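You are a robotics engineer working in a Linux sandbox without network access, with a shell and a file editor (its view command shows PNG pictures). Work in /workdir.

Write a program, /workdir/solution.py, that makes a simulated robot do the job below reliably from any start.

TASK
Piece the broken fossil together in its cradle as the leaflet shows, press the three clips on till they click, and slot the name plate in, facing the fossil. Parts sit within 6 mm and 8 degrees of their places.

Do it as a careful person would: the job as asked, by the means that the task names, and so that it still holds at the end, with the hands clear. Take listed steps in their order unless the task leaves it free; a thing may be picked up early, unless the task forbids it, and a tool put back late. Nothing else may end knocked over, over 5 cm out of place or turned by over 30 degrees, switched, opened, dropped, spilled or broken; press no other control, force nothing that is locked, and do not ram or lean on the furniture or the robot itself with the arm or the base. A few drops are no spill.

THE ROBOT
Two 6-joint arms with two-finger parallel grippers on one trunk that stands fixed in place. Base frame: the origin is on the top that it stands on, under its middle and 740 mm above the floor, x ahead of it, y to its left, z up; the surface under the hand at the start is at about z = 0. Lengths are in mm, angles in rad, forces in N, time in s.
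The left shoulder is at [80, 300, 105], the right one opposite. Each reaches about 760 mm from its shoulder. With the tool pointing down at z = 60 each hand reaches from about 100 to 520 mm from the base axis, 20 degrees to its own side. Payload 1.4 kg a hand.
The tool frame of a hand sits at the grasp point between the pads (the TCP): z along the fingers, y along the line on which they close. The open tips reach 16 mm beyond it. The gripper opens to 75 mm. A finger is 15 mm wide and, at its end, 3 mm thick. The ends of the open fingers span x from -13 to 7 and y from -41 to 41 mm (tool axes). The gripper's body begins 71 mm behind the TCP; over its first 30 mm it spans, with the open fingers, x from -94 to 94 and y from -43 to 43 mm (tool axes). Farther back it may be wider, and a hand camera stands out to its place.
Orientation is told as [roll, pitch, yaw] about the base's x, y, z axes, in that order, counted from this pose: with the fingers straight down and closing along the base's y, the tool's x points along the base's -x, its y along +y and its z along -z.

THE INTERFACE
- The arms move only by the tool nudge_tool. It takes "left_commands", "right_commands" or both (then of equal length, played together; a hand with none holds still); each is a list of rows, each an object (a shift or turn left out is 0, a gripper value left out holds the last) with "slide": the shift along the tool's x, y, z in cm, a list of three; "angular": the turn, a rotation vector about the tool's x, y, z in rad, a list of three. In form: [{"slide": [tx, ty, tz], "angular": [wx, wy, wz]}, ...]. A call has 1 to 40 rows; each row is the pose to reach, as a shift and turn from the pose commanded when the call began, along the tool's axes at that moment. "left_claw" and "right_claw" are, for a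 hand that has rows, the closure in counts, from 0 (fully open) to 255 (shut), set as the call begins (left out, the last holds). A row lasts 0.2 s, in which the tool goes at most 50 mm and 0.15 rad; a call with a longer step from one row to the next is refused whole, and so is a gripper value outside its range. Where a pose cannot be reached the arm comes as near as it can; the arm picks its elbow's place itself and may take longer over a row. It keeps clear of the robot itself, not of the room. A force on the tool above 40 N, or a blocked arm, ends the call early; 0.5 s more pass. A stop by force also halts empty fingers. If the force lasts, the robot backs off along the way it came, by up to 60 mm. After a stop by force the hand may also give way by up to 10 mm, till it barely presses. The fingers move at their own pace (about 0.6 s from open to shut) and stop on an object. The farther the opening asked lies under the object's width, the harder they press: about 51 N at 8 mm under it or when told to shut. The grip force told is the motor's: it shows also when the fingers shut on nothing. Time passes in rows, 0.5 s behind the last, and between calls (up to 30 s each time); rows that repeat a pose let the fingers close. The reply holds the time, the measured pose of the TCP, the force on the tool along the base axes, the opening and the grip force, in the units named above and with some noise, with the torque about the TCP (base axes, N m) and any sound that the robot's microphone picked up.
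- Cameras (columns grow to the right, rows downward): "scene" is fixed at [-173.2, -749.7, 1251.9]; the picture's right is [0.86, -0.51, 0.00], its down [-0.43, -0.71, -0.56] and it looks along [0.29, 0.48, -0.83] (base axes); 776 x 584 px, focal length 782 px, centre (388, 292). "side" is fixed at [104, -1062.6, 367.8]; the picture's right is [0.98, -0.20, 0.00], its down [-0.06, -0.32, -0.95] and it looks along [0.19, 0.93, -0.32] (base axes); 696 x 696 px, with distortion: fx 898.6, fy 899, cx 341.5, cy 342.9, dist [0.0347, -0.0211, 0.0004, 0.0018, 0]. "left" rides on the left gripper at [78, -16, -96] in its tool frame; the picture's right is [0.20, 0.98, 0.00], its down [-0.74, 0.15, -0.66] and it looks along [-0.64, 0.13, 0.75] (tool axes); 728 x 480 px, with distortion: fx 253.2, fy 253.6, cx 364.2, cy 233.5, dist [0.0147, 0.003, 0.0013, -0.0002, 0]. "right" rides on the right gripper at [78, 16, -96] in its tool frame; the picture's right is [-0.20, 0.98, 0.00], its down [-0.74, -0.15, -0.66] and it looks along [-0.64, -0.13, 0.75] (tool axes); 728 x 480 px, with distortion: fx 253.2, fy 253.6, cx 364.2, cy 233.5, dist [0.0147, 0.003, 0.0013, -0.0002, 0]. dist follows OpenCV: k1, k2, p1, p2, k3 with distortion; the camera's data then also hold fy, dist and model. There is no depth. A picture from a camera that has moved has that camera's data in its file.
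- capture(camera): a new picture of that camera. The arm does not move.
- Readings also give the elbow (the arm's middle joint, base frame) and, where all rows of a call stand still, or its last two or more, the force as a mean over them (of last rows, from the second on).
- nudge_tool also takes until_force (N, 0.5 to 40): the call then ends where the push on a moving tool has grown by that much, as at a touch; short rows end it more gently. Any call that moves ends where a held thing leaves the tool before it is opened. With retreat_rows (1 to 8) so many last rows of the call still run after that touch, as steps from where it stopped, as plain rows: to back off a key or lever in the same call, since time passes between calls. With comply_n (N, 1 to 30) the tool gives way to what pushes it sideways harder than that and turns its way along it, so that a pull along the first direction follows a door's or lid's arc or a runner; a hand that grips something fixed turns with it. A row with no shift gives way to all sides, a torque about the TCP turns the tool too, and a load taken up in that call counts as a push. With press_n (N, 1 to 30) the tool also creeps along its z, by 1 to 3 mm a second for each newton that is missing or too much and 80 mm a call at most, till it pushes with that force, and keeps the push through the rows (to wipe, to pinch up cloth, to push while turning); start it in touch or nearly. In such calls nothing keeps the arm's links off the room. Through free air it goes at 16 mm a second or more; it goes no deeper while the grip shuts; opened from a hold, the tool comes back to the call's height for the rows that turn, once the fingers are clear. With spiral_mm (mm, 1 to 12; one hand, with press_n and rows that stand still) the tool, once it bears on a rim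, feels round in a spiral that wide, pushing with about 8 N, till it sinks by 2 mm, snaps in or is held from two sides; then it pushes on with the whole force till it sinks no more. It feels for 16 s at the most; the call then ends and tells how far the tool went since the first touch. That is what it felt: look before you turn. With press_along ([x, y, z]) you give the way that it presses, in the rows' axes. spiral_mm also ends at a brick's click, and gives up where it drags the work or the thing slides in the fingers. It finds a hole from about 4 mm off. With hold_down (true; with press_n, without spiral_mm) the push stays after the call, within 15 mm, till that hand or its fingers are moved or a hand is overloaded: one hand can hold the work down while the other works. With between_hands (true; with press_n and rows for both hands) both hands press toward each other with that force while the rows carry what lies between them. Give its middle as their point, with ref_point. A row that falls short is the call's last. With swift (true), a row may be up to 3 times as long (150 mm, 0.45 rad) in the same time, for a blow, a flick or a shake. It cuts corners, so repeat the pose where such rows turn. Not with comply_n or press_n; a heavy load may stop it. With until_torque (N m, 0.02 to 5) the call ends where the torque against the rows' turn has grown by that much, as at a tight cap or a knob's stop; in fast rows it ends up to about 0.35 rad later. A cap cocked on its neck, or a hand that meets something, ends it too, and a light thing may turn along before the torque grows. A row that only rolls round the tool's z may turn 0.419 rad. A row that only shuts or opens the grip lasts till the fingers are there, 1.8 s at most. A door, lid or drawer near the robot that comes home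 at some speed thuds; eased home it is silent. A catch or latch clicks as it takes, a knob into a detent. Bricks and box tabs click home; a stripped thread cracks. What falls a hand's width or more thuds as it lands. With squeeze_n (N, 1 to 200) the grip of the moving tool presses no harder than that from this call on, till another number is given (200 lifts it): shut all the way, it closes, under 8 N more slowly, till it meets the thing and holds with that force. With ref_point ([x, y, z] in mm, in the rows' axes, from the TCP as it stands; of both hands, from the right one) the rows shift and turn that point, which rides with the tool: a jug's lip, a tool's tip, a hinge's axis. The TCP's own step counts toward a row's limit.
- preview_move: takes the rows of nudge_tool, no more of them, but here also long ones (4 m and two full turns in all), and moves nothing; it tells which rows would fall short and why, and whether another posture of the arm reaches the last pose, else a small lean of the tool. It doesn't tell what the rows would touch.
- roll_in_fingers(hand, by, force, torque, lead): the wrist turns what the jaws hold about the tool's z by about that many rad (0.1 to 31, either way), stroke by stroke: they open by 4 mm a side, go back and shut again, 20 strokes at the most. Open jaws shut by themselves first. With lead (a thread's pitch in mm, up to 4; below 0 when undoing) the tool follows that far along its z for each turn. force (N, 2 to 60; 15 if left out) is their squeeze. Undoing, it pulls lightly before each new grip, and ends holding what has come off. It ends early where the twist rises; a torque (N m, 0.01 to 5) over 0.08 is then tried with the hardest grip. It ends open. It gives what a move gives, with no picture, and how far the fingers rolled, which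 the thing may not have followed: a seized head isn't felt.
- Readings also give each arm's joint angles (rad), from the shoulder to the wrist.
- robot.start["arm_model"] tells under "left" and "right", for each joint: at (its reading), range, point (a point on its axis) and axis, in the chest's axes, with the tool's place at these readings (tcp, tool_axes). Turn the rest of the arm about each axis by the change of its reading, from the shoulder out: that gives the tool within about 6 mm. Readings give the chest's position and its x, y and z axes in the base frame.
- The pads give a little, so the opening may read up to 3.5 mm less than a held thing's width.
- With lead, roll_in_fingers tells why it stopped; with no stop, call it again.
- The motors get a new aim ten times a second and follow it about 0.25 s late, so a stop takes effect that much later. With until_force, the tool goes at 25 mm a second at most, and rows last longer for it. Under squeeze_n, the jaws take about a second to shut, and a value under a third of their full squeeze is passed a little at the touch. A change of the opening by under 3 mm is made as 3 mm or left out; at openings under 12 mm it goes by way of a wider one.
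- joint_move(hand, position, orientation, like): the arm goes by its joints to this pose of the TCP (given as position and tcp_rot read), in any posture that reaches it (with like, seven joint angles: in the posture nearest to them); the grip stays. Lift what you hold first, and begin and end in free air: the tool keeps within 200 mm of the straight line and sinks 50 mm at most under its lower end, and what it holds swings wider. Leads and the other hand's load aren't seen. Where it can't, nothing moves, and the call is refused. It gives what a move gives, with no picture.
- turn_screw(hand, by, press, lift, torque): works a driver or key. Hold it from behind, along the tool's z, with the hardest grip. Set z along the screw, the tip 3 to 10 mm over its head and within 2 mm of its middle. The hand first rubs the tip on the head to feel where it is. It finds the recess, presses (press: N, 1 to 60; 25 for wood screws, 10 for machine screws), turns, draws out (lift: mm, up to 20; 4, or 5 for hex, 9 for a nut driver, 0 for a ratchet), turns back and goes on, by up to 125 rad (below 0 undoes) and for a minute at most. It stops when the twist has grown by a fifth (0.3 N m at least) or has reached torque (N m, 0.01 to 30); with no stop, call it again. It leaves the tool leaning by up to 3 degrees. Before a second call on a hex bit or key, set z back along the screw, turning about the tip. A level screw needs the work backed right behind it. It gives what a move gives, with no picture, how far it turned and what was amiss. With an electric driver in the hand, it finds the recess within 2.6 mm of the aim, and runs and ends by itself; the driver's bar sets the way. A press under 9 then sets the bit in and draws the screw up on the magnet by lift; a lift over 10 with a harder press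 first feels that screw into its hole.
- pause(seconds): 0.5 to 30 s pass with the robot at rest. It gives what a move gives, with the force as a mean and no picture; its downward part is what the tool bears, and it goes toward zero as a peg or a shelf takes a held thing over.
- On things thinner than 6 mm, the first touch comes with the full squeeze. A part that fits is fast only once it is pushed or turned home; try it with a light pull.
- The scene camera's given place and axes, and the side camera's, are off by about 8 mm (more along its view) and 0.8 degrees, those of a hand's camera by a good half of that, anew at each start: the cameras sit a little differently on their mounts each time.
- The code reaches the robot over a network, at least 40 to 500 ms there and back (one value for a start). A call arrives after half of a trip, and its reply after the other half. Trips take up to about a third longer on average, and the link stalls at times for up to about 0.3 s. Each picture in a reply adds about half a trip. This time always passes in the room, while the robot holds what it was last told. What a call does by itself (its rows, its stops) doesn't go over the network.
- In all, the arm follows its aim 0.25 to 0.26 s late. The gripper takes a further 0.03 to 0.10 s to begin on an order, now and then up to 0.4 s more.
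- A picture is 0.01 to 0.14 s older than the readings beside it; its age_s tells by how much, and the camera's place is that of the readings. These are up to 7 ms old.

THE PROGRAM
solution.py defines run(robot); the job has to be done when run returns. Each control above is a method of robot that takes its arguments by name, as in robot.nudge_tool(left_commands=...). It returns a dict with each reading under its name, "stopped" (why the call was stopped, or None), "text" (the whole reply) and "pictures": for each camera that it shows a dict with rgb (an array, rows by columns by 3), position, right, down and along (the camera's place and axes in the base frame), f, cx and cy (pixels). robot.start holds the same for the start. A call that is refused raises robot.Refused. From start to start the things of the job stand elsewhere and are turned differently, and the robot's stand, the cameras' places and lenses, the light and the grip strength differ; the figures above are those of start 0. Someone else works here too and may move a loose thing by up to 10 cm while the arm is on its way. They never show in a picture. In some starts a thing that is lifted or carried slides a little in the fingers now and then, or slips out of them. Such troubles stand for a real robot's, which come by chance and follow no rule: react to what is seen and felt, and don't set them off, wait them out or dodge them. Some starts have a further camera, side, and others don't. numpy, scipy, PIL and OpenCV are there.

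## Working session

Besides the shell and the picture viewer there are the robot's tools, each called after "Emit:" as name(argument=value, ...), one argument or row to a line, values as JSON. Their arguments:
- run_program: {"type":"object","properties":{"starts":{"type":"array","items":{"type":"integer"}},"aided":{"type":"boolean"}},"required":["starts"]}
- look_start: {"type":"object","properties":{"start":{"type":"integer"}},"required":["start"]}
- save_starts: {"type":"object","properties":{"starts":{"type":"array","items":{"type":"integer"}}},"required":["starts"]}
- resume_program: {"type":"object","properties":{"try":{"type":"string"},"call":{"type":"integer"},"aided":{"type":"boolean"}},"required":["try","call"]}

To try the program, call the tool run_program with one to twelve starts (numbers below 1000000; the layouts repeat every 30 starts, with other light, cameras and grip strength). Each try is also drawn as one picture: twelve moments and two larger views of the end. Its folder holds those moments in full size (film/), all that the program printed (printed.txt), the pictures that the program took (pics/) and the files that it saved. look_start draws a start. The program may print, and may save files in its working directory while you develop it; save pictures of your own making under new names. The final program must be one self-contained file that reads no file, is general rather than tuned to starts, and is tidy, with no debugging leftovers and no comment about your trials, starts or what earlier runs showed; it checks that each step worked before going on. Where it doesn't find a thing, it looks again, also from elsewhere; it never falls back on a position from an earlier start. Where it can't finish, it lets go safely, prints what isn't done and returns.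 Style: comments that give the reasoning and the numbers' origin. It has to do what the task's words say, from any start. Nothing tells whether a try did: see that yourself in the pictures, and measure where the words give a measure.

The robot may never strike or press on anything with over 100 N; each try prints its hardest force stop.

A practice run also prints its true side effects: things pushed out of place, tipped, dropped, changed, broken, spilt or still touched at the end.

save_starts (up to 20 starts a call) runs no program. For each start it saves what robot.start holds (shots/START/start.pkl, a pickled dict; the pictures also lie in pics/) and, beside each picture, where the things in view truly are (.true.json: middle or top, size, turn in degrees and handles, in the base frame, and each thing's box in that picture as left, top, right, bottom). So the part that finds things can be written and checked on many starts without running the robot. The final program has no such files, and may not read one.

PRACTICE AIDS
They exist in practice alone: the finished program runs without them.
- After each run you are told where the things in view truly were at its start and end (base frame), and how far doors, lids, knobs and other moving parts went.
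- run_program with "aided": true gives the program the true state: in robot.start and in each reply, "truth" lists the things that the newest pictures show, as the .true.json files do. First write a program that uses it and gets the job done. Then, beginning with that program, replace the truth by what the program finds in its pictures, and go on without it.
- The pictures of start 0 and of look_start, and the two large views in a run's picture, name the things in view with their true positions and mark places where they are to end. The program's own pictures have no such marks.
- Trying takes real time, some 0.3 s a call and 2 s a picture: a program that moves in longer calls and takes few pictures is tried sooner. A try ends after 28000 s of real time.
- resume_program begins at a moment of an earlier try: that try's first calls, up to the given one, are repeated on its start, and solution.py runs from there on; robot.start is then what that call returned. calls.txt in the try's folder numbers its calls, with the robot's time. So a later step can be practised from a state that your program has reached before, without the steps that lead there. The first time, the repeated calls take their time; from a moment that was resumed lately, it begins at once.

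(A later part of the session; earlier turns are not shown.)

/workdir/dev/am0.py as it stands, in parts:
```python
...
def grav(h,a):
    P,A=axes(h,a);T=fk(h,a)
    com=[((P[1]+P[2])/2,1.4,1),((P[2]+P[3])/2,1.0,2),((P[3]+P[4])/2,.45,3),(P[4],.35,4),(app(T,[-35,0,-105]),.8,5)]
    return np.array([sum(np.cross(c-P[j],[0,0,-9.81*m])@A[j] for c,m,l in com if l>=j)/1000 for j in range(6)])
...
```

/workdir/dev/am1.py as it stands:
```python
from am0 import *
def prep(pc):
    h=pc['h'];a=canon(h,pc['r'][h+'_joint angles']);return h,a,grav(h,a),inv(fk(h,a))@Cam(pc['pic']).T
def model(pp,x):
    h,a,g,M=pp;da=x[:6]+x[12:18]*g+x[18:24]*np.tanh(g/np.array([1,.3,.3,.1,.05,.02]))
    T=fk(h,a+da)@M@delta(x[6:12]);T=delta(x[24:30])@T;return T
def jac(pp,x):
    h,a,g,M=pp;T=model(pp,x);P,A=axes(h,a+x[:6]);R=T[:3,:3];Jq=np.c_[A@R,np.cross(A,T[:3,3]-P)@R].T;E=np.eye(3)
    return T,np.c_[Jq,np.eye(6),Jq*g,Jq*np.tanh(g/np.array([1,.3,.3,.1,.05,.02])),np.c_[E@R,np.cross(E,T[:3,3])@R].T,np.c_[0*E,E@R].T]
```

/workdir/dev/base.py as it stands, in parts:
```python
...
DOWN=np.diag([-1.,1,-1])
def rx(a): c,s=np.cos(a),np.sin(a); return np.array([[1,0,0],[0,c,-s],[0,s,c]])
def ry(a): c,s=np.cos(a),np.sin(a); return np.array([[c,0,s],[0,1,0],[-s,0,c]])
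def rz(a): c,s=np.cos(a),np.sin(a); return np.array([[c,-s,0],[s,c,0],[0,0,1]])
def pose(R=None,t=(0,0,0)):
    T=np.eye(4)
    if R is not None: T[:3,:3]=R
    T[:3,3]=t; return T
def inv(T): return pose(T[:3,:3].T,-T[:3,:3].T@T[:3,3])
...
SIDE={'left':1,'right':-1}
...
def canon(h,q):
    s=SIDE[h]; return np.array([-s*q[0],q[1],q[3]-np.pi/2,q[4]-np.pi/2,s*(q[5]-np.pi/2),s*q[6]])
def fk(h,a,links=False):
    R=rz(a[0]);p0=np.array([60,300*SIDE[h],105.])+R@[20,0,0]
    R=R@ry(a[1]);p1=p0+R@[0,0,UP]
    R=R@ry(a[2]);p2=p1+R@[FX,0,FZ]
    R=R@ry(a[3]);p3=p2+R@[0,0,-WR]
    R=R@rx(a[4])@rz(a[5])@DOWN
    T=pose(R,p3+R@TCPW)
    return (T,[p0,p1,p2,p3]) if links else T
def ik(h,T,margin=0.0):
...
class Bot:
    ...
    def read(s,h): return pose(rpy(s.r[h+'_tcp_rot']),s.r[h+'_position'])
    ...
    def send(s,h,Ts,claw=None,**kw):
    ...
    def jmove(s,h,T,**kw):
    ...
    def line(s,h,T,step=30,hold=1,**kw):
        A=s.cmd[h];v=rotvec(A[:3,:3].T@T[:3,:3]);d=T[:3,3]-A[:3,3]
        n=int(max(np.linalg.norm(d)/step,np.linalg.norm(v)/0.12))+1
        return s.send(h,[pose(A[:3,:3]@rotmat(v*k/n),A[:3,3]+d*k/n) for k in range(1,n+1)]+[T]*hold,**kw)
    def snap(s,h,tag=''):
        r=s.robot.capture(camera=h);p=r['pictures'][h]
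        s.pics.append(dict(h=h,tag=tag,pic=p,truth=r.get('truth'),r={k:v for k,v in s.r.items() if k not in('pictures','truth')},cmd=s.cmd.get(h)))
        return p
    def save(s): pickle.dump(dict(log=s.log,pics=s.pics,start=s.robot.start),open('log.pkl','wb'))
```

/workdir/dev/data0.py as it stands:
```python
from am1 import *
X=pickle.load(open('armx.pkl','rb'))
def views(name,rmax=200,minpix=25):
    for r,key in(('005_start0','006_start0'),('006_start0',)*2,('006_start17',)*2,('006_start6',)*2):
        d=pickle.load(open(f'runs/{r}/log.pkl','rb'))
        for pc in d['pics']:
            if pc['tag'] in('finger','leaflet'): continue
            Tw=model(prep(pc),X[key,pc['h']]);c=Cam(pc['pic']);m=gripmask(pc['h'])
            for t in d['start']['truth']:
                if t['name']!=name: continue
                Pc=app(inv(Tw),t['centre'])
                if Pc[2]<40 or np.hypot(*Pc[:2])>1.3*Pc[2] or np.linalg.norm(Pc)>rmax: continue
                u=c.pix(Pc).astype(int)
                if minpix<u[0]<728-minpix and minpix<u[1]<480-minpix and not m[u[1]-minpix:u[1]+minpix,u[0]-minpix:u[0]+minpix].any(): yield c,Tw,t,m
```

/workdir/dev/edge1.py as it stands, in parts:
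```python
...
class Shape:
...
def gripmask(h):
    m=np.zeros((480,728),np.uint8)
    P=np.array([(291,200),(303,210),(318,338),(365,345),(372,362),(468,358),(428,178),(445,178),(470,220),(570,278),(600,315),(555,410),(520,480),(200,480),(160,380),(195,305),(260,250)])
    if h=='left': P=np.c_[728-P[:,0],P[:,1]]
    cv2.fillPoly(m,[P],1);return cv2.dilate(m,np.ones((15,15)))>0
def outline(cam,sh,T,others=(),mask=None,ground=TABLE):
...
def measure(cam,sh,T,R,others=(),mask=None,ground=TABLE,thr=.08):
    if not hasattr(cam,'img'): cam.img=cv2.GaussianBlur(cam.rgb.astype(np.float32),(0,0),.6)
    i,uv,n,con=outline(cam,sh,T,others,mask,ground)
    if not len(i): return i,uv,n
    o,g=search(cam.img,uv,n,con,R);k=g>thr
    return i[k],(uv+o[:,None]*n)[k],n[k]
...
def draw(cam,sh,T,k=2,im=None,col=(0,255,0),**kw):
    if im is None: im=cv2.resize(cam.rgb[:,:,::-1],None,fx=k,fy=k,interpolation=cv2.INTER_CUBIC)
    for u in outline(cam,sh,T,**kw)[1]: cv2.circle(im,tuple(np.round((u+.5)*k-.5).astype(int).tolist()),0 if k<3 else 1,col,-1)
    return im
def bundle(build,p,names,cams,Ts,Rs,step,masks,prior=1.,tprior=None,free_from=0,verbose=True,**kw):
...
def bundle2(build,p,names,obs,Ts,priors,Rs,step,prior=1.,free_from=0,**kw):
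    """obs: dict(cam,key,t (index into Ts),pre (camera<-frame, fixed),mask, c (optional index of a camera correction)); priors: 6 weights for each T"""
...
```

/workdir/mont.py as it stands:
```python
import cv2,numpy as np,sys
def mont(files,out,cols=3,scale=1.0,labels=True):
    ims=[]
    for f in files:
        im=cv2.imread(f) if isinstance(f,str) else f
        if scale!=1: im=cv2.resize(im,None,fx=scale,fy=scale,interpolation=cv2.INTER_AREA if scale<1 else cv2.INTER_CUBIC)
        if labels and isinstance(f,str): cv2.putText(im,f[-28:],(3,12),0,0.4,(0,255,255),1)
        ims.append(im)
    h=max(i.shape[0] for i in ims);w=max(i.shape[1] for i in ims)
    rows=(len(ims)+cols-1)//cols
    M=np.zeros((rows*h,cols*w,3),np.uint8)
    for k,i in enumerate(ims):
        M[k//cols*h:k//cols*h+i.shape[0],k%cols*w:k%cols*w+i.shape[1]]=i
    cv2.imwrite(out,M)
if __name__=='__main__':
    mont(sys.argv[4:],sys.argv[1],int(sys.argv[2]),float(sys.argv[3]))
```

View /workdir/v/a.png

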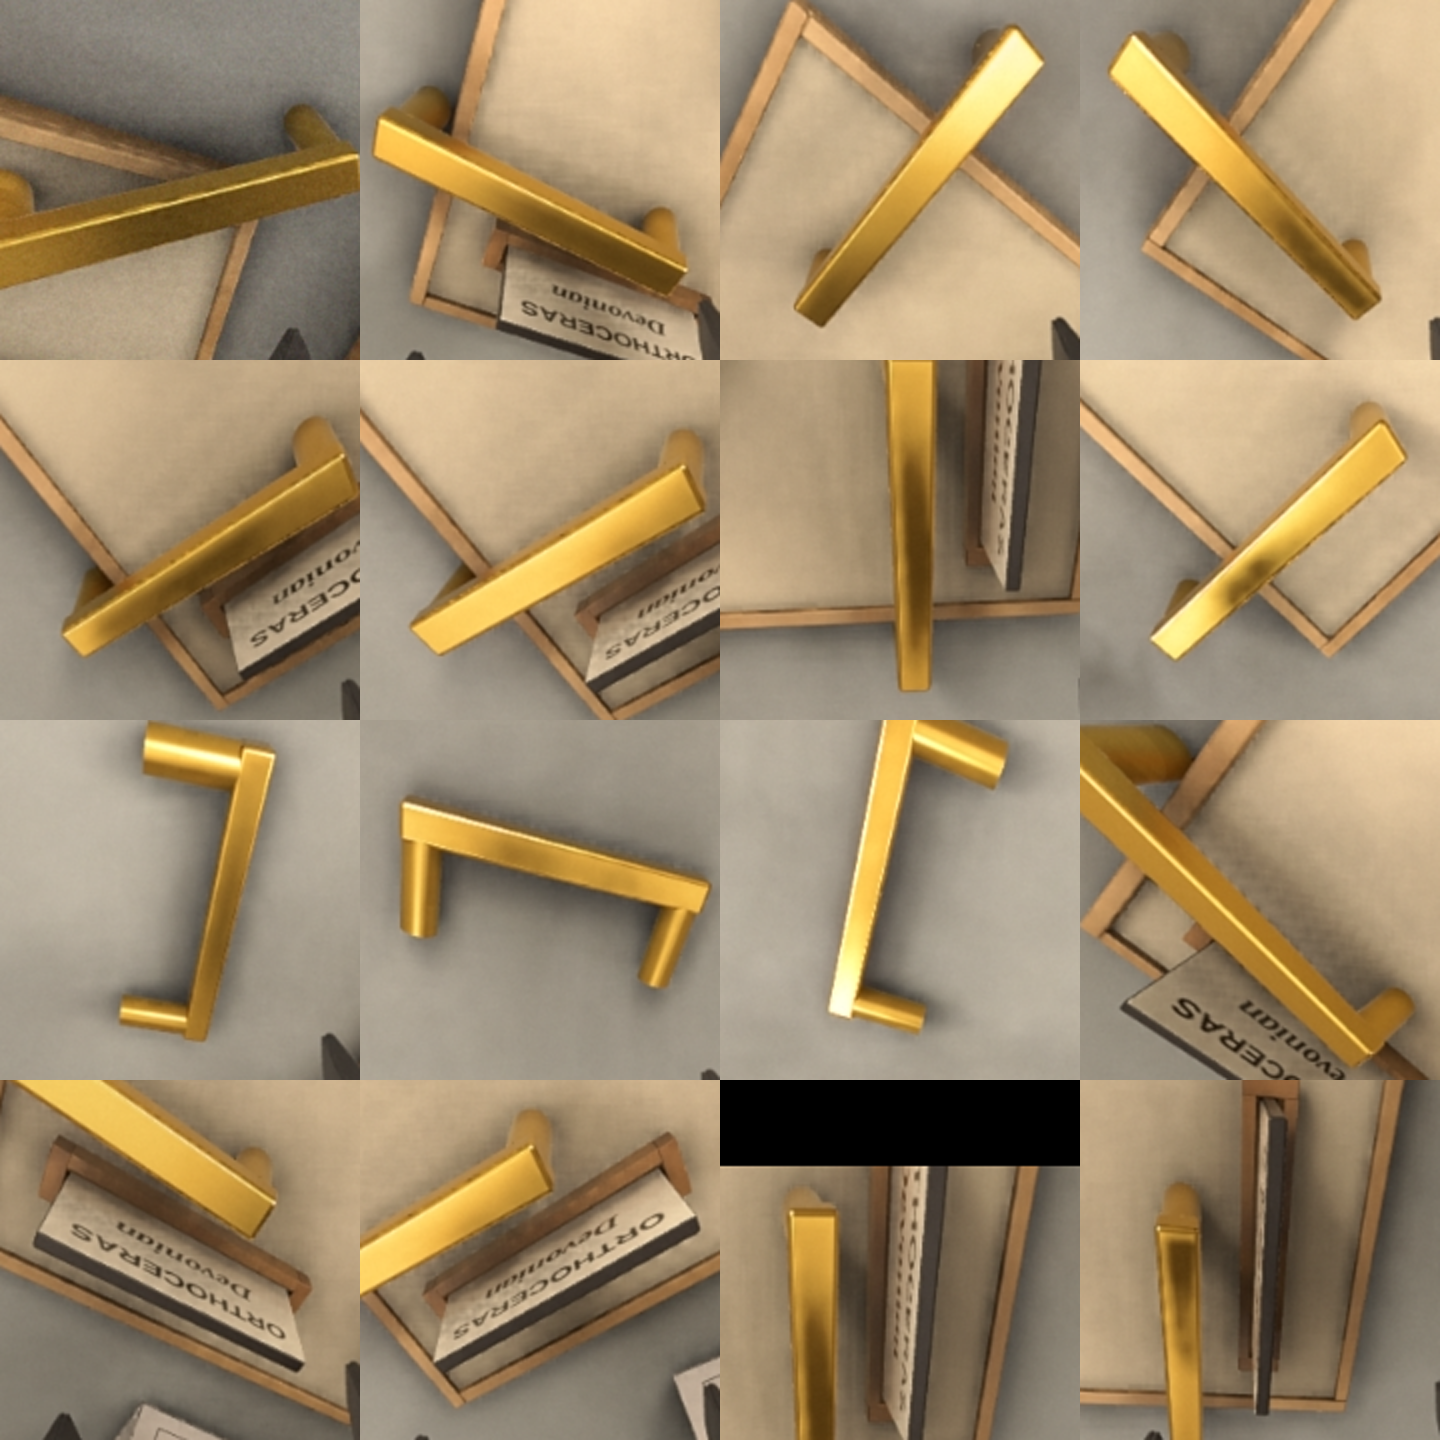

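```bash
cd /workdir; cat > t19.py <<'E'
import sys;sys.path.insert(0,'dev')
from data0 import *
from mont import mont
def clip(p,k):
    S=[box(-p['bw'],p['bw'],-p['bl'],p['bl'],p['h0'],p['h1'],BRASS,shade=.7)]
    return S+[cyl(0,s*p['ly'],p['lr'],p['z0'],p['h0'],BRASS,n=16,shade=.7) for s in(1,-1)]
p=dict(bw=5,bl=43,h0=8,h1=16,ly=38,lr=5.4,z0=-16)
obs=[];Ts=[];pri=[];sh=Shape(clip(p,0),1.5)
for c,Tw,t,m in views('bridge clip',260,40):
    best=None
    for R in ([rx(a) for a in(.12,-.12)] if t['tilt']==7 else [ry(a) for a in(np.pi/2,-np.pi/2)] if t['tilt']==90 else [np.eye(3)]):
        T=inv(Tw)@pose(rz(np.radians(t['yaw']))@R,t['centre'])
        _,(T,)=bundle(lambda p:clip(p,0),p,[],[c],[T],[10,8,6,4,3,3],1.5,[m],verbose=False,tprior=np.array([1e3]*3+[.1]*3))
        i,uv,n=measure(c,sh,T,3,mask=m);q=(abs(((c.pix(app(T,sh.P[i]))-uv)*n).sum(1))<.8).mean()
        if best is None or q>best[0]: best=(q,T)
    print(round(best[0],2),end=' ')
    if best[0]>.6: obs.append(dict(cam=c,key=0,t=len(Ts),mask=m));Ts.append(best[1]);pri.append(.1/np.array([.03,.03,.03,2.5,2.5,2.5])**2)
p,Ts=bundle2(clip,p,[k for k in p if k not in('ly','h1')],obs,Ts,pri,[4]*4+[3]*5+[2]*6,1.2,prior=2)
def crop(o,T,sh,k=3):
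    u=o['cam'].pix(T[:3,3]).astype(int);return cv2.copyMakeBorder(draw(o['cam'],sh,T,k),100*k,100*k,100*k,100*k,0)[(u[1]+20)*k:(u[1]+180)*k,(u[0]+20)*k:(u[0]+180)*k]
ims=[crop(o,T,Shape(clip(p,0),2)) for o,T in list(zip(obs,Ts))[::5][:3]]
def board(p,k):
    X,Y,w=p['X'],p['Y'],p['w'];S=[box(-X,X,-Y,Y,0,p['z'],WOOD,faces={1:BOARD})]
    for s in(1,-1): S+=[box(-X,X,s*(Y-w),s*Y,p['z'],p['zr'],(175,130,85)),box(s*(X-w),s*X,-Y+w,Y-w,p['z'],p['zr'],(175,130,85))]
    if k:
        x,y=p['sx'],p['sy']
        for s in(1,-1): S+=[box(x-p['ll'],x+p['ll'],y+s*p['lw'],y+s*p['low'],p['z'],p['lz'],(120,80,50)),box(x+s*p['ll'],x+s*p['lol'],y-p['low'],y+p['low'],p['z'],p['lz'],(120,80,50))]
        S.append(box(x-p['pl'],x+p['pl'],y-p['pt'],y+p['pt'],p['z'],p['ph'],(55,52,50),faces={2:(200,195,180)}))
    return S
for s in range(30):
    import json,glob
    th={t['name']:t for f in glob.glob(f'shots/{s}/pics/*.true.json') for t in json.load(open(f))['things']}
    b,q=th['clip board'],th['name plate'];print((rz(-np.radians(b['yaw']))@(np.array(q['centre'])-b['centre'])).round()[:2],b['yaw'],q['yaw']-b['yaw'],end=';')
mont(ims,'v/a.png',3)
E
python t19.py
```

```text
0.92 0.83 0.82 0.87 0.89 0.97 0.76 0.97 0.93 0.77 0.91 0.87 0.91 0.88 0.62 0.94 0.93 0.92 0.88 0.23 4762 {'bw': 5.08, 'bl': 42.96, 'h0': 8.06, 'h1': 16.0, 'ly': 38.0, 'lr': 5.18, 'z0': -15.71}
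[50. 95.] -92.0 0.0;[50. 95.] -90.0 0.0;[50. 95.] -90.0 0.0;[51. 95.] -91.0 0.0;[50. 95.] -90.0 0.0;[50. 95.] -96.0 0.0;[51. 95.] -89.0 0.0;[49. 95.] -87.0 0.0;[51. 95.] -85.0 0.0;[50. 95.] -90.0 0.0;[50. 95.] -87.0 0.0;[51. 95.] -89.0 0.0;[50. 94.] -88.0 0.0;[50. 95.] -92.0 0.0;[50. 95.] -95.0 0.0;[50. 95.] -90.0 0.0;[50. 95.] -95.0 0.0;[51. 95.] -94.0 0.0;[50. 95.] -87.0 0.0;[50. 95.] -90.0 0.0;[50. 95.] -90.0 0.0;[50. 95.] -90.0 0.0;[50. 95.] -82.0 0.0;[50. 95.] -90.0 0.0;[50. 95.] -90.0 0.0;[50. 95.] -91.0 0.0;[50. 96.] -92.0 0.0;[50. 95.] -90.0 0.0;[50. 95.] -90.0 0.0;[50. 94.] -91.0 0.0;
```

```bash
cd /workdir; cat > t20.py <<'E'
import sys;sys.path.insert(0,'dev')
from data0 import *
from mont import mont
RIM=(175,125,80)
def board(p,k):
    X,Y,w=p['X'],p['Y'],p['w'];S=[box(-X,X,-Y,Y,0,p['z'],RIM,faces={1:BOARD})]
    for s in(1,-1): S+=[box(-X,X,s*(Y-w),s*Y,p['z'],p['zr'],RIM),box(s*(X-w),s*X,-Y+w,Y-w,p['z'],p['zr'],RIM)]
    if k:
        x,y=p['sx'],p['sy']
        for s in(1,-1): S+=[box(x-p['ll'],x+p['ll'],y+s*p['lw'],y+s*p['low'],p['z'],p['lz'],(120,80,50)),box(x+s*p['ll'],x+s*p['lol'],y-p['low'],y+p['low'],p['z'],p['lz'],(120,80,50))]
        S.append(box(x-p['pl'],x+p['pl'],y-p['pt'],y+p['pt'],p['z'],p['ph'],(55,52,50),faces={2:(200,195,180)}))
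    return S
p=dict(X=110,Y=130,w=5,z=9,zr=12,sx=50,sy=95,ll=35.5,lw=3,low=7,lol=40.5,lz=18,pl=35,pt=2,ph=55)
obs=[];Ts=[];pri=[]
for r,key in(('005_start0','006_start0'),('006_start0',)*2,('006_start17',)*2,('006_start6',)*2):
    d=pickle.load(open(f'runs/{r}/log.pkl','rb'))
    for pc in d['pics']:
        if pc['tag'] in('finger','leaflet'): continue
        Tw=model(prep(pc),X[key,pc['h']]);c=Cam(pc['pic']);m=gripmask(pc['h'])
        for t in d['start']['truth']:
            if 'board' not in t['name']: continue
            k=int('clip' in t['name']);T=inv(Tw)@pose(rz(np.radians(t['yaw'])),t['centre'][:2]+[0]);sh=Shape(board(p,k),4)
            i=outline(c,sh,T,mask=m)[0]
            if len(i)>350 and np.linalg.norm(T[:3,3])<260: obs.append(dict(cam=c,key=k,t=len(Ts),mask=m));Ts.append(T);pri.append(.3/np.array([.004,.004,.01,2,2,.7])**2)
print(len(obs))
p,Ts=bundle2(board,p,[k for k in p if k!='z'],obs,Ts,pri,[8]*2+[5]*3+[3]*4+[2]*5,2.5,prior=2,free_from=4)
q=np.array([np.mean(abs(o['res'])<.7) for o in obs]);print(np.sort(q).round(2)[::4])
ims=[]
for j in [j for j,o in enumerate(obs) if o['key']][8::9][:2]: ims.append(draw(obs[j]['cam'],Shape(board(p,1),2.5),Ts[j],2,mask=obs[j]['mask'])[:600])
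mont(ims,'v/a.png',1)
E
python t20.py
```

```text
17
0.22 11288 {'X': 109.76, 'Y': 129.82, 'w': 4.98, 'z': 9.0, 'zr': 11.83, 'sx': 49.98, 'sy': 94.96, 'll': 35.87, 'lw': 2.69, 'low': 6.93, 'lol': 40.39, 'lz': 17.62, 'pl': 34.53, 'pt': 1.84, 'ph': 54.73}
[0.75 0.86 0.91 0.94 0.98]
```

View /workdir/v/a.png

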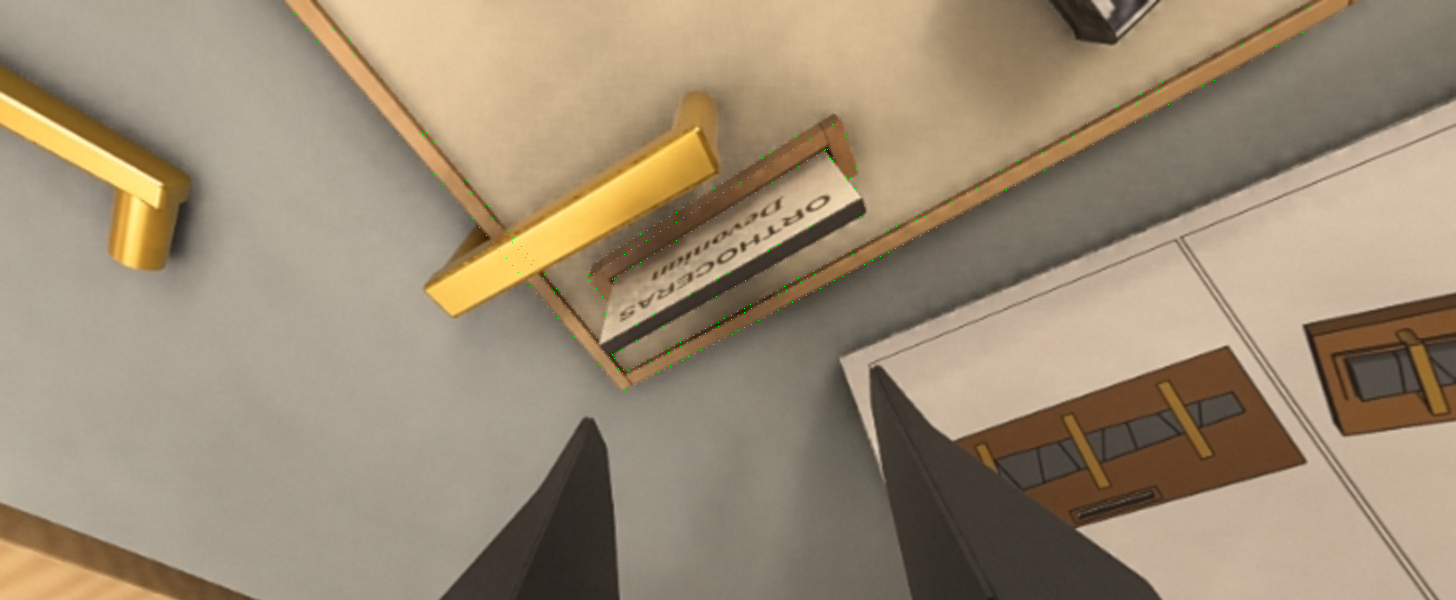

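```bash
cd /workdir; cat > t21.py <<'E'
import sys;sys.path.insert(0,'dev')
from am1 import *
for r in('006_start0','006_start17','006_start6'):
    d=pickle.load(open(f'runs/{r}/log.pkl','rb'))
    for h in SIDE:
        L=[l for l in d['log'] if l['h']==h and ik(h,l['cmd']) is not None]
        C=np.array([ik(h,l['cmd']) for l in L]);Q=np.array([canon(h,l['r'][h+'_joint angles']) for l in L]);G=np.array([grav(h,a) for a in Q])
        D=np.diff(C,axis=0);E=(C-Q)[1:];G=G[1:];out=[]
        for j in range(6):
            k=abs(D[:,j])>.05;A=np.c_[np.sign(D[k,j]),np.ones(k.sum()),G[k,j]*(j>0)];x=np.linalg.lstsq(A,E[k,j],rcond=None)[0]
            out.append('%5.1f %5.1f %5.1f (%3.1f)'%(*(x*1000),(A@x-E[k,j]).std()*1000))
        print(r[4:],h[0],' | '.join(out))
print(L[3]['r']['text'])
E
python t21.py
```

```text
start0 l   3.8   1.6   0.0 (9.0) |   5.8  -7.3   1.1 (5.8) |   6.1  -9.4   0.9 (11.2) |   2.5   2.5  -1.6 (8.9) |   4.0  -0.2   0.8 (2.2) |   0.1   2.6  46.6 (2.8)
start0 r   3.2  -0.1   0.0 (3.4) |   7.3   5.8  -0.8 (3.2) |   5.2  16.5  -3.1 (4.8) |   4.3   0.6   2.7 (4.8) |   3.9  -0.1  -1.4 (2.3) |   3.0   0.5 -23.0 (4.1)
start17 l   1.7  -0.1   0.0 (3.2) |   7.6  -1.9   0.3 (4.3) |   6.4   4.7  -1.3 (7.7) |   4.6   1.5   1.1 (5.1) |   5.5   1.2   5.8 (2.8) |  -1.8   4.7   8.0 (2.0)
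start17 r   2.9  -0.4   0.0 (2.4) |   5.2   2.4  -0.3 (3.8) |   3.9   5.6  -1.2 (4.4) |   4.1   1.4   1.9 (4.1) |   4.5   0.2   1.7 (2.3) |   3.9   1.4 -97.8 (2.8)
start6 l   1.5  -0.6   0.0 (2.2) |   6.0  -4.5   0.4 (4.7) |   2.3 -37.2   6.2 (9.3) |   4.3   1.2  -1.7 (5.9) |   5.1   1.2   2.7 (1.9) |   6.7  -2.9 -24.2 (2.2)
start6 r   2.2  -0.0   0.0 (5.2) |   5.0  -2.2   0.3 (3.7) |   4.6  16.7  -3.1 (4.5) |   6.9  -0.5   7.3 (5.7) |   5.8  -0.2  -0.7 (3.8) |   6.8  -2.7  11.9 (3.8)
time_s: 8.3
left_position: [397.7, 296.0, 102.7]
left_tcp_rot: [-0.007, 0.017, 0.0]
left_contact_force: [0.3, -0.3, -0.4]
left_moment: [0.01, 0.01, 0.0]
left_width: 75.0
left_finger_force: 0.0
left_joint angles: [0.007, 0.445, 0.0, 1.37, 1.344, 1.564, 0.007]
left_elbow: [194.0, 299.0, 343.0]
right_position: [309.2, -105.5, 131.3]
right_tcp_rot: [0.351, -0.115, -0.44]
right_contact_force: [1.0, -0.1, 0.2]
right_moment: [0.04, 0.03, 0.01]
right_width: 75.0
right_finger_force: 0.0
right_joint angles: [0.489, -0.061, 0.0, 1.902, 0.953, 1.452, 0.93]
right_elbow: [63.0, -298.1, 369.1]
right joints allow a turn about the tool's z of: [1.047, -3.142]
chest position: [0.0, 0.0, 104.9]
chest axes: [[1.0, 0.0, 0.0], [0.0, 1.0, 0.0], [0.0, 0.0, 1.0]]
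```

```bash
cd /workdir; cat > dev/ex3.py <<'E'
def run(robot):
    b=Bot(robot);h='right'
    T0=pose(DOWN,[330,-290,90]);b.jmove(h,T0,claw=255);b.send(h,[T0]*3)
    def show(tag):
        T=b.read(h);print(tag,b.r['time_s'],(b.cmd[h][:3,3]-T0[:3,3]).round(1),(T[:3,3]-T0[:3,3]).round(1),((ik(h,b.cmd[h])-ik(h,T))*1000).round(1),b.r[h+'_contact_force'],b.r[h+'_moment'])
    for ax in range(3):
        for v in (1,2,3,4,5,6,5,4,3,2,1,0):
            T=T0.copy();T[ax,3]+=v;b.send(h,[T]);show('step')
    b.r=robot.pause(seconds=2);show('pause')
    a=ik(h,T0)
    for s in(1,-1):
      for amp in (0,.012,.02):
        b.send(h,[fk(h,a+s*.03)]*2)
        b.send(h,[fk(h,a+amp*k) for k in(1,-1,.8,-.7,.6,-.5,.4,-.3,.2,-.1,0)]);show('dither%g'%amp)
    T0=pose(DOWN,[330,-290,25]);b.line(h,pose(DOWN,[330,-290,45]))
    for z in list(range(10,-10,-2))+list(range(-10,-41,-6))+[-25,-10,0,10]:
        T=T0.copy();T[2,3]+=z;ok=b.send(h,[T]);show('down')
        if z in(10,-10,-22,-34): b.snap(h,'press')
        if not ok: print(b.r['text']);break
    b.line(h,pose(DOWN,[330,-290,100]))
    b.save()
E
cat dev/base.py dev/ex3.py > solution.py
```

```text
(no output)
```

Emit:
run_program(
  starts=[0],
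  aided=true,
)

```text
start 0: the program crashed; ended at 49 s after 49 calls; force stops 0; side effects: none; picture: runs/007_start0/film.png
truly, at the start (base frame, mm): fossil cradle middle [295.0, -56.0, 18.0], turned -32.0 degrees; fossil piece middle [391.0, 243.0, 20.0], turned -50.0 degrees; fossil piece middle [255.0, -306.0, 20.0], turned -112.0 degrees; fossil piece middle [325.0, 244.0, 20.0], turned -165.0 degrees; fossil piece middle [288.0, 159.0, 20.0], turned 20.0 degrees; fossil piece middle [419.0, -310.0, 20.0], turned -74.0 degrees; fossil piece middle [230.0, 277.0, 20.0], turned -23.0 degrees; fossil piece middle [376.0, 146.0, 20.0], turned 170.0 degrees; fossil piece middle [328.0, -389.0, 20.0], turned -45.0 degrees; fossil piece middle [337.0, 303.0, 20.0], turned -88.0 degrees; name plate middle [429.0, -417.0, 32.0], turned -92.0 degrees; bridge clip middle [220.0, -426.0, 21.0], turned -96.0 degrees; bridge clip middle [403.0, -448.0, 21.0], turned 177.0 degrees; bridge clip middle [310.0, -565.0, 6.0], turned 107.0 degrees; clip board middle [336.0, -364.0, 9.0], turned -92.0 degrees; shard board middle [323.0, 214.0, 6.0], turned -89.0 degrees
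truly, at the end (base frame, mm): fossil cradle middle [295.0, -56.0, 18.0], turned -32.0 degrees; fossil piece middle [391.0, 243.0, 20.0], turned -50.0 degrees; fossil piece middle [264.0, -359.0, 20.0], turned -112.0 degrees; fossil piece middle [325.0, 244.0, 20.0], turned -165.0 degrees; fossil piece middle [288.0, 159.0, 20.0], turned 20.0 degrees; fossil piece middle [419.0, -310.0, 20.0], turned -74.0 degrees; fossil piece middle [230.0, 277.0, 20.0], turned -23.0 degrees; fossil piece middle [376.0, 146.0, 20.0], turned 170.0 degrees; fossil piece middle [328.0, -389.0, 20.0], turned -45.0 degrees; fossil piece middle [337.0, 303.0, 20.0], turned -88.0 degrees; name plate middle [429.0, -417.0, 32.0], turned -92.0 degrees; bridge clip middle [220.0, -426.0, 21.0], turned -96.0 degrees; bridge clip middle [403.0, -448.0, 21.0], turned 177.0 degrees; bridge clip middle [310.0, -565.0, 6.0], turned 107.0 degrees; clip board middle [336.0, -364.0, 9.0], turned -92.0 degrees; shard board middle [323.0, 214.0, 6.0], turned -89.0 degrees
 -4.1 -1. ] [-1.2, 0.2, -0.9] [0.02, -0.06, -0.01]
step 23.4 [0. 0. 3.] [-0.3  1.3  0.5] [-2.4 -3.9 -6.1  6.2 -4.1 -0.6] [-3.7, 0.3, -2.3] [0.01, -0.04, 0.0]
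step 24.1 [0. 0. 4.] [-0.6  1.1  0.9] [-1.6 -3.9 -8.7  7.7 -4.2 -0.4] [-0.9, -0.5, -0.7] [0.03, 0.01, 0.01]
step 24.9 [0. 0. 5.] [-0.3  1.   2. ] [-1.3 -4.9 -7.1  7.1 -4.2 -0.7] [0.3, -0.7, -0.5] [0.0, -0.03, -0.01]
step 25.7 [0. 0. 6.] [-0.4  1.   3.3] [-2.1 -6.3 -4.7  4.  -3.2 -1.9] [0.6, 0.3, -0.1] [0.03, 0.02, 0.0]
step 26.5 [0. 0. 5.] [-0.3  0.9  3.3] [-1.5 -4.3 -2.6  2.  -3.2 -0.5] [-0.3, -0.1, 0.1] [0.02, -0.02, 0.04]
step 27.2 [0. 0. 4.] [-0.2  0.8  3.2] [-1.2 -4.3  0.9 -1.6 -3.2 -0.8] [0.1, 1.3, 0.0] [0.06, 0.03, 0.02]
step 28.0 [0. 0. 3.] [-0.3  0.4  2.9] [ 0.4 -3.5  2.8 -4.2 -3.2 -0.4] [-2.0, 0.7, -0.9] [-0.01, -0.03, 0.01]
step 28.8 [0. 0. 2.] [-0.4  1.1  3. ] [-2.2 -2.7  6.3 -8.5 -3.2  0.2] [0.5, -0.1, 1.0] [-0.01, 0.02, -0.01]
step 29.6 [0. 0. 1.] [-0.2  1.   2.1] [-1.8 -1.5  5.7 -7.  -3.1 -0.2] [1.8, 0.2, 0.2] [0.03, 0.04, 0.0]
step 30.3 [0. 0. 0.] [-0.4  1.2  0.6] [-2.8 -1.1  3.1 -5.  -3.1 -1.2] [0.6, 0.1, 0.8] [-0.02, 0.02, 0.02]
pause 32.9 [0. 0. 0.] [-0.4  1.2  0.6] [-2.8 -1.1  3.1 -5.  -3.1 -1.2] [0.8, 0.2, -0.6] [0.01, 0.0, 0.02]
dither0 36.6 [0. 0. 0.] [-2.2  2.6 -1.5] [ -6.2   2.6 -10.    2.5  -5.2   3.2] [-0.7, 0.1, -0.3] [0.02, 0.01, 0.06]
dither0.012 40.4 [0. 0. 0.] [ 0.8 -0.7 -0.1] [ 2.7  0.7 -0.6  3.8  0.1  0.3] [2.0, 0.0, 1.3] [-0.04, 0.03, 0.0]
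dither0.02 44.1 [0. 0. 0.] [-0.1  0.5 -0.7] [-1.1 -3.7  0.9 -1.2 -0.1  4.1] [0.8, 0.5, 0.5] [0.01, 0.01, 0.0]
dither0 47.9 [0. 0. 0.] [-1.  -0.5 -1. ] [ 0.   5.  -9.6  6.4  4.1  5. ] [-0.2, -0.1, -0.2] [-0.01, 0.02, 0.0]
Traceback (most recent call last):
  File "solution.py", line 92, in run
    b.send(h,[fk(h,a+amp*k) for k in(1,-1,.8,-.7,.6,-.5,.4,-.3,.2,-.1,0)]);show('dither%g'%amp)
    ~~~~~~^^^^^^^^^^^^^^^^^^^^^^^^^^^^^^^^^^^^^^^^^^^^^^^^^^^^^^^^^^^^^^^^
  File "solution.py", line 55, in send
    s.r=s.robot.nudge_tool(**a,**kw)
        ~~~~~~~~~~~~~~~~~~^^^^^^^^^^
Refused: row 1 steps farther than a row can; nothing moved
```

```bash
cd /workdir; head -30 runs/007_start0/printed.txt | cut -c1-110
```

```text
step 3.4 [1. 0. 0.] [ 1.3  0.4 -0.4] [ 0.1 -4.1  2.7 -1.5 -3.1 -2.1] [0.7, 0.3, 1.0] [0.01, 0.03, -0.01]
step 4.1 [2. 0. 0.] [ 1.4  0.1 -0.4] [ 1.  -0.7 -1.3 -0.9 -3.1 -3. ] [0.1, -0.6, -0.3] [0.01, 0.04, -0.01]
step 4.9 [3. 0. 0.] [ 1.7 -0.3 -0.4] [ 2.4  2.  -4.5 -0.4 -3.1 -2.4] [-4.3, 0.2, -2.3] [0.01, -0.02, -0.01]
step 5.7 [4. 0. 0.] [ 2.3  0.1 -0.3] [ 0.9  3.5 -5.9 -0.5 -3.1 -2.9] [-2.9, -0.9, -0.5] [0.01, 0.01, 0.01]
step 6.4 [5. 0. 0.] [ 3.8  0.3 -0.1] [ 0.3  2.6 -3.9 -0.6 -3.1 -2.3] [-2.1, -0.8, -0.6] [0.02, -0.01, -0.02]
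step 7.2 [6. 0. 0.] [ 4.7  0.2 -0.2] [ 0.6  3.  -4.7 -0.2 -3.1 -2.6] [-0.2, 0.2, -0.2] [0.01, -0.03, -0.02]
step 8.0 [5. 0. 0.] [ 4.7  0.1 -0.2] [ 1.7  1.1 -2.1  1.1 -4.  -1.7] [-1.2, -0.3, 0.6] [0.02, 0.0, -0.04]
step 8.7 [4. 0. 0.] [ 4.6  0.1 -0.2] [ 1.8 -2.3  1.9  0.5 -4.  -1.8] [1.5, 0.0, 0.6] [0.0, -0.02, 0.02]
step 9.5 [3. 0. 0.] [ 4.1  0.2 -0.4] [ 0.8 -8.   7.2 -3.1 -3.1 -2.8] [0.6, 0.0, 1.1] [0.03, 0.0, 0.04]
step 10.3 [2. 0. 0.] [ 2.9 -0.3 -1. ] [ 2.7 -7.5  4.2 -0.6 -3.1 -2.7] [3.2, 0.5, 1.8] [-0.01, 0.04, 0.0]
step 11.1 [1. 0. 0.] [ 1.8  0.2 -0.8] [ 0.8 -7.1  4.5 -1.3 -3.1 -2.8] [1.4, 0.0, 0.5] [0.02, -0.01, 0.0]
step 11.8 [0. 0. 0.] [ 1.6  0.  -0.6] [ 1.5 -9.9  8.7 -2.6 -3.1 -3.5] [1.4, 0.8, 0.0] [0.0, 0.01, -0.05]
step 12.6 [0. 1. 0.] [ 0.6  0.9 -0.1] [ 1.8 -5.9  5.9 -3.9 -3.1 -3.8] [0.9, -0.1, 0.0] [0.0, -0.03, 0.02]
step 13.4 [0. 2. 0.] [-0.2  2.1 -0.4] [ 1.  -3.1  1.3 -2.1 -3.1 -3. ] [1.3, -0.2, 0.4] [0.02, -0.01, 0.01]
step 14.1 [0. 3. 0.] [-0.3  2.8 -0.5] [ 2.  -2.7  0.5 -1.7 -3.1 -4. ] [0.5, -0.1, 0.9] [0.01, -0.01, 0.03]
step 14.9 [0. 4. 0.] [-0.4  3.5 -0.4] [ 2.9 -2.2  0.3 -2.  -3.2 -4.9] [0.4, -0.8, -0.1] [0.0, 0.01, 0.02]
step 15.7 [0. 5. 0.] [-0.4  4.5 -0.5] [ 2.9 -2.3 -0.  -1.6 -3.2 -4.9] [1.1, 0.6, -0.3] [0.04, 0.02, 0.01]
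step 16.5 [0. 6. 0.] [-0.5  5.6 -0.4] [ 2.6 -1.8 -0.1 -1.9 -3.2 -4.6] [0.5, -0.4, 0.4] [0.01, 0.02, 0.04]
step 17.2 [0. 5. 0.] [-0.2  4.4 -0.2] [ 4.3 -1.8  0.8 -1.8 -4.1 -2.3] [0.5, -0.5, 0.4] [0.0, 0.01, 0.0]
step 18.0 [0. 4. 0.] [-0.2  4.4 -0.2] [ 0.9 -2.   1.1 -1.8 -4.1 -0.9] [0.2, 0.1, -0.7] [0.02, 0.0, -0.02]
step 18.8 [0. 3. 0.] [-0.2  4.1 -0.2] [-1.3 -2.1  1.2 -1.9 -4.1  1.3] [0.2, 1.1, 0.2] [0.01, 0.02, -0.04]
step 19.5 [0. 2. 0.] [-0.4  3.7 -0.4] [-3.3 -1.6 -0.3 -1.  -4.1  3.3] [0.3, -0.3, -0.4] [0.01, -0.01, 0.0]
step 20.3 [0. 1. 0.] [-0.5  2.3 -0.3] [-2.  -1.1 -0.4 -1.3 -4.1  2. ] [1.3, 0.2, -0.4] [0.01, -0.02, -0.02]
step 21.1 [0. 0. 0.] [-0.3  0.5 -0.5] [ 0.5 -1.9 -0.3 -0.7 -4.1 -0.5] [0.2, -0.1, 0.8] [0.01, 0.02, -0.06]
step 21.8 [0. 0. 1.] [-0.3  0.6 -0.4] [ 0.2 -2.3 -3.4  2.9 -4.1 -0.2] [-0.4, 0.7, 0.1] [-0.03, -0.04, -0.01]
step 22.6 [0. 0. 2.] [-0.2  0.9  0.1] [-1.  -3.9 -3.7  3.7 -4.1 -1. ] [-1.2, 0.2, -0.9] [0.02, -0.06, -0.01]
step 23.4 [0. 0. 3.] [-0.3  1.3  0.5] [-2.4 -3.9 -6.1  6.2 -4.1 -0.6] [-3.7, 0.3, -2.3] [0.01, -0.04, 0.0]
step 24.1 [0. 0. 4.] [-0.6  1.1  0.9] [-1.6 -3.9 -8.7  7.7 -4.2 -0.4] [-0.9, -0.5, -0.7] [0.03, 0.01, 0.01]
step 24.9 [0. 0. 5.] [-0.3  1.   2. ] [-1.3 -4.9 -7.1  7.1 -4.2 -0.7] [0.3, -0.7, -0.5] [0.0, -0.03, -0.01]
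step 25.7 [0. 0. 6.] [-0.4  1.   3.3] [-2.1 -6.3 -4.7  4.  -3.2 -1.9] [0.6, 0.3, -0.1] [0.03, 0.02, 0.0]
```

```bash
cd /workdir; cat > dev/ex3.py <<'E'
def run(robot):
    b=Bot(robot);h='right';rng=np.random.default_rng(0)
    T0=pose(DOWN,[330,-290,90]);b.jmove(h,T0,claw=255);b.send(h,[T0]*3)
    def show(tag):
        T=b.read(h);print(tag,(b.cmd[h][:3,3]-T0[:3,3]).round(1),(T[:3,3]-T0[:3,3]).round(1),((ik(h,b.cmd[h])-ik(h,T))*1000).round(1),b.r[h+'_contact_force'],b.r[h+'_moment'])
    D=np.array([2.5,4.5,4.5,4,4,4])/1000
    for mode in range(3):
        E=[]
        for k in range(8):
            T=pose(rz(rng.uniform(-1.5,1.5))@DOWN,[330+rng.uniform(-40,40),-290+rng.uniform(-40,40),75]);b.jmove(h,T);a=ik(h,T);row=[]
            for it in range(5):
                q=ik(h,b.read(h));c=ik(h,b.cmd[h]);e=a-q;row.append(np.linalg.norm((b.read(h)[:2,3]-T[:2,3])))
                if mode==0: c=c+e
                if mode==1: c=a+D*np.clip(e/.001,-1,1)
                if mode==2:
                    slack=np.clip(D-(c-q)*np.sign(e),0,2*D);c=c+e+np.sign(e)*slack*.7*np.clip(abs(e)/.001,0,1)
                b.send(h,[fk(h,c)]*(1+(mode==1)))
            E.append(row)
        print(mode,np.sqrt(np.mean(np.square(E),0)))
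    T0=pose(DOWN,[330,-290,25]);b.line(h,pose(DOWN,[330,-290,45]))
    for z in list(range(10,-10,-2))+list(range(-10,-41,-6))+[-25,-10,0,10]:
        T=T0.copy();T[2,3]+=z;ok=b.send(h,[T]);show('down')
        if z in(10,-10,-22,-34): b.snap(h,'press')
        if not ok: print(b.r['text']);break
    b.line(h,pose(DOWN,[330,-290,100]))
    b.save()
E
cat dev/base.py dev/ex3.py > solution.py
```

```text
(no output)
```

Emit:
run_program(
  starts=[0],
  aided=true,
)

```text
start 0: the program ran to its end; ended at 179 s after 174 calls; force stops 0; side effects: none; picture: runs/008_start0/film.png
truly, at the start (base frame, mm): fossil cradle middle [295.0, -56.0, 18.0], turned -32.0 degrees; fossil piece middle [391.0, 243.0, 20.0], turned -50.0 degrees; fossil piece middle [255.0, -306.0, 20.0], turned -112.0 degrees; fossil piece middle [325.0, 244.0, 20.0], turned -165.0 degrees; fossil piece middle [288.0, 159.0, 20.0], turned 20.0 degrees; fossil piece middle [419.0, -310.0, 20.0], turned -74.0 degrees; fossil piece middle [230.0, 277.0, 20.0], turned -23.0 degrees; fossil piece middle [376.0, 146.0, 20.0], turned 170.0 degrees; fossil piece middle [328.0, -389.0, 20.0], turned -45.0 degrees; fossil piece middle [337.0, 303.0, 20.0], turned -88.0 degrees; name plate middle [429.0, -417.0, 32.0], turned -92.0 degrees; bridge clip middle [220.0, -426.0, 21.0], turned -96.0 degrees; bridge clip middle [403.0, -448.0, 21.0], turned 177.0 degrees; bridge clip middle [310.0, -565.0, 6.0], turned 107.0 degrees; clip board middle [336.0, -364.0, 9.0], turned -92.0 degrees; shard board middle [323.0, 214.0, 6.0], turned -89.0 degrees
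truly, at the end (base frame, mm): fossil cradle middle [295.0, -56.0, 18.0], turned -32.0 degrees; fossil piece middle [391.0, 243.0, 20.0], turned -50.0 degrees; fossil piece middle [255.0, -306.0, 20.0], turned -112.0 degrees; fossil piece middle [325.0, 244.0, 20.0], turned -165.0 degrees; fossil piece middle [288.0, 159.0, 20.0], turned 20.0 degrees; fossil piece middle [419.0, -310.0, 20.0], turned -74.0 degrees; fossil piece middle [230.0, 277.0, 20.0], turned -23.0 degrees; fossil piece middle [376.0, 146.0, 20.0], turned 170.0 degrees; fossil piece middle [328.0, -388.0, 20.0], turned -45.0 degrees; fossil piece middle [337.0, 303.0, 20.0], turned -88.0 degrees; name plate middle [429.0, -417.0, 32.0], turned -92.0 degrees; bridge clip middle [220.0, -426.0, 21.0], turned -96.0 degrees; bridge clip middle [404.0, -448.0, 21.0], turned 177.0 degrees; bridge clip middle [310.0, -565.0, 6.0], turned 107.0 degrees; clip board middle [336.0, -364.0, 9.0], turned -92.0 degrees; shard board middle [323.0, 214.0, 6.0], turned -89.0 degrees
0 [1.747 0.78  0.659 0.751 0.81 ]
1 [1.124 1.18  1.014 0.624 0.676]
2 [1.354 0.633 0.869 0.796 0.603]
down [ 0.  0. 10.] [-1.5 -0.2 11.1] [ 1.9 11.5 -8.7  2.2 -1.8  1.1] [0.5, -0.4, -0.2] [-0.01, 0.06, 0.02]
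down [0. 0. 8.] [-0.4 -1.   9.7] [ 4.5  9.4 -3.4  0.  -0.8  2.5] [-2.3, 0.5, 0.5] [0.04, 0.04, -0.07]
down [0. 0. 6.] [ 0.2 -0.2  7.6] [ 2.1  8.  -1.9  1.  -1.8  1.9] [-0.6, 0.3, 1.8] [0.03, 0.0, 0.02]
down [0. 0. 4.] [0.  0.3 6.1] [ 0.5  9.4 -1.5 -0.8 -1.8  3.5] [-0.2, -1.0, 1.2] [-0.02, 0.03, 0.04]
down [0. 0. 2.] [ 0.3 -0.5  4.1] [ 3.1  8.5 -0.4 -1.  -1.8  0.9] [-0.8, -0.8, 1.0] [0.0, 0.0, 0.0]
down [0. 0. 0.] [ 1.  -0.3  3.1] [ 2.5  9.3  3.3 -3.5 -1.7  1.5] [-0.2, -0.4, -0.2] [0.02, 0.0, 0.01]
down [ 0.  0. -2.] [ 0.5 -0.1  0.1] [ 1.9  7.8  0.4 -1.2 -1.8  2.1] [-0.4, 0.1, -0.3] [0.01, 0.05, -0.02]
down [ 0.  0. -4.] [ 0.2 -0.1 -0.3] [ 1.8 11.3  2.9 -7.2 -1.8  2.2] [0.9, -0.2, 2.8] [0.01, 0.01, -0.02]
down [ 0.  0. -6.] [ 0.2  0.1 -0.4] [  1.2  14.2   7.4 -14.6  -1.8   2.8] [1.5, 0.4, 5.2] [-0.03, 0.06, 0.05]
down [ 0.  0. -8.] [ 0.2  0.  -0.4] [  1.5  17.4  12.1 -22.4  -1.8   2.5] [0.7, -0.1, 5.5] [0.02, 0.02, 0.0]
down [  0.   0. -10.] [ 0.3 -0.2 -0.2] [  2.2  20.6  17.6 -31.1  -1.8   1.8] [1.1, 0.5, 8.5] [0.04, 0.04, -0.02]
down [  0.   0. -16.] [ 0.4 -0.3 -0.4] [  2.5  29.8  31.1 -53.9  -1.8   1.5] [1.8, -0.1, 11.8] [0.0, 0.03, -0.02]
down [  0.   0. -22.] [ 0.3 -1.1 -0.8] [  5.3  45.6  36.7 -69.3  -1.6   1.7] [-0.2, -1.1, 16.4] [0.04, 0.0, -0.03]
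down [  0.   0. -28.] [ 0.3 -0.5 -0.9] [  2.8  55.4  50.  -93.4  -0.6   3.2] [0.6, -0.7, 21.1] [0.03, 0.04, -0.03]
down [  0.   0. -34.] [ 0.3  0.  -1. ] [   1.4   70.4   57.9 -112.2   -1.4    2.6] [-0.9, -0.9, 24.1] [-0.01, 0.06, 0.0]
down [  0.   0. -40.] [-1.4 -0.8 -2.3] [   3.9   84.7   60.5 -131.1   -1.5    1.1] [0.2, -0.3, 28.7] [0.01, 0.1, -0.05]
down [  0.   0. -25.] [ 0.  -0.3 -0.9] [  1.8  57.3  35.8 -74.1  -0.3   3.2] [0.1, -0.5, 18.0] [-0.02, 0.01, -0.01]
down [  0.   0. -10.] [-0.1  0.2 -0.4] [  0.1  32.6   3.8 -17.4  -0.3   3.9] [-1.4, -0.8, 5.7] [0.02, 0.0, -0.01]
down [0. 0. 0.] [-1.2 -0.2  2. ] [  1.9  17.4 -11.2   4.9  -1.6   2.1] [-2.2, -0.2, -0.8] [0.02, -0.03, -0.01]
down [ 0.  0. 10.] [-1.9 -0.2  8.5] [  1.9   4.9 -12.4   7.6  -2.    1.1] [0.6, -0.3, -1.0] [-0.01, -0.03, 0.02]
```

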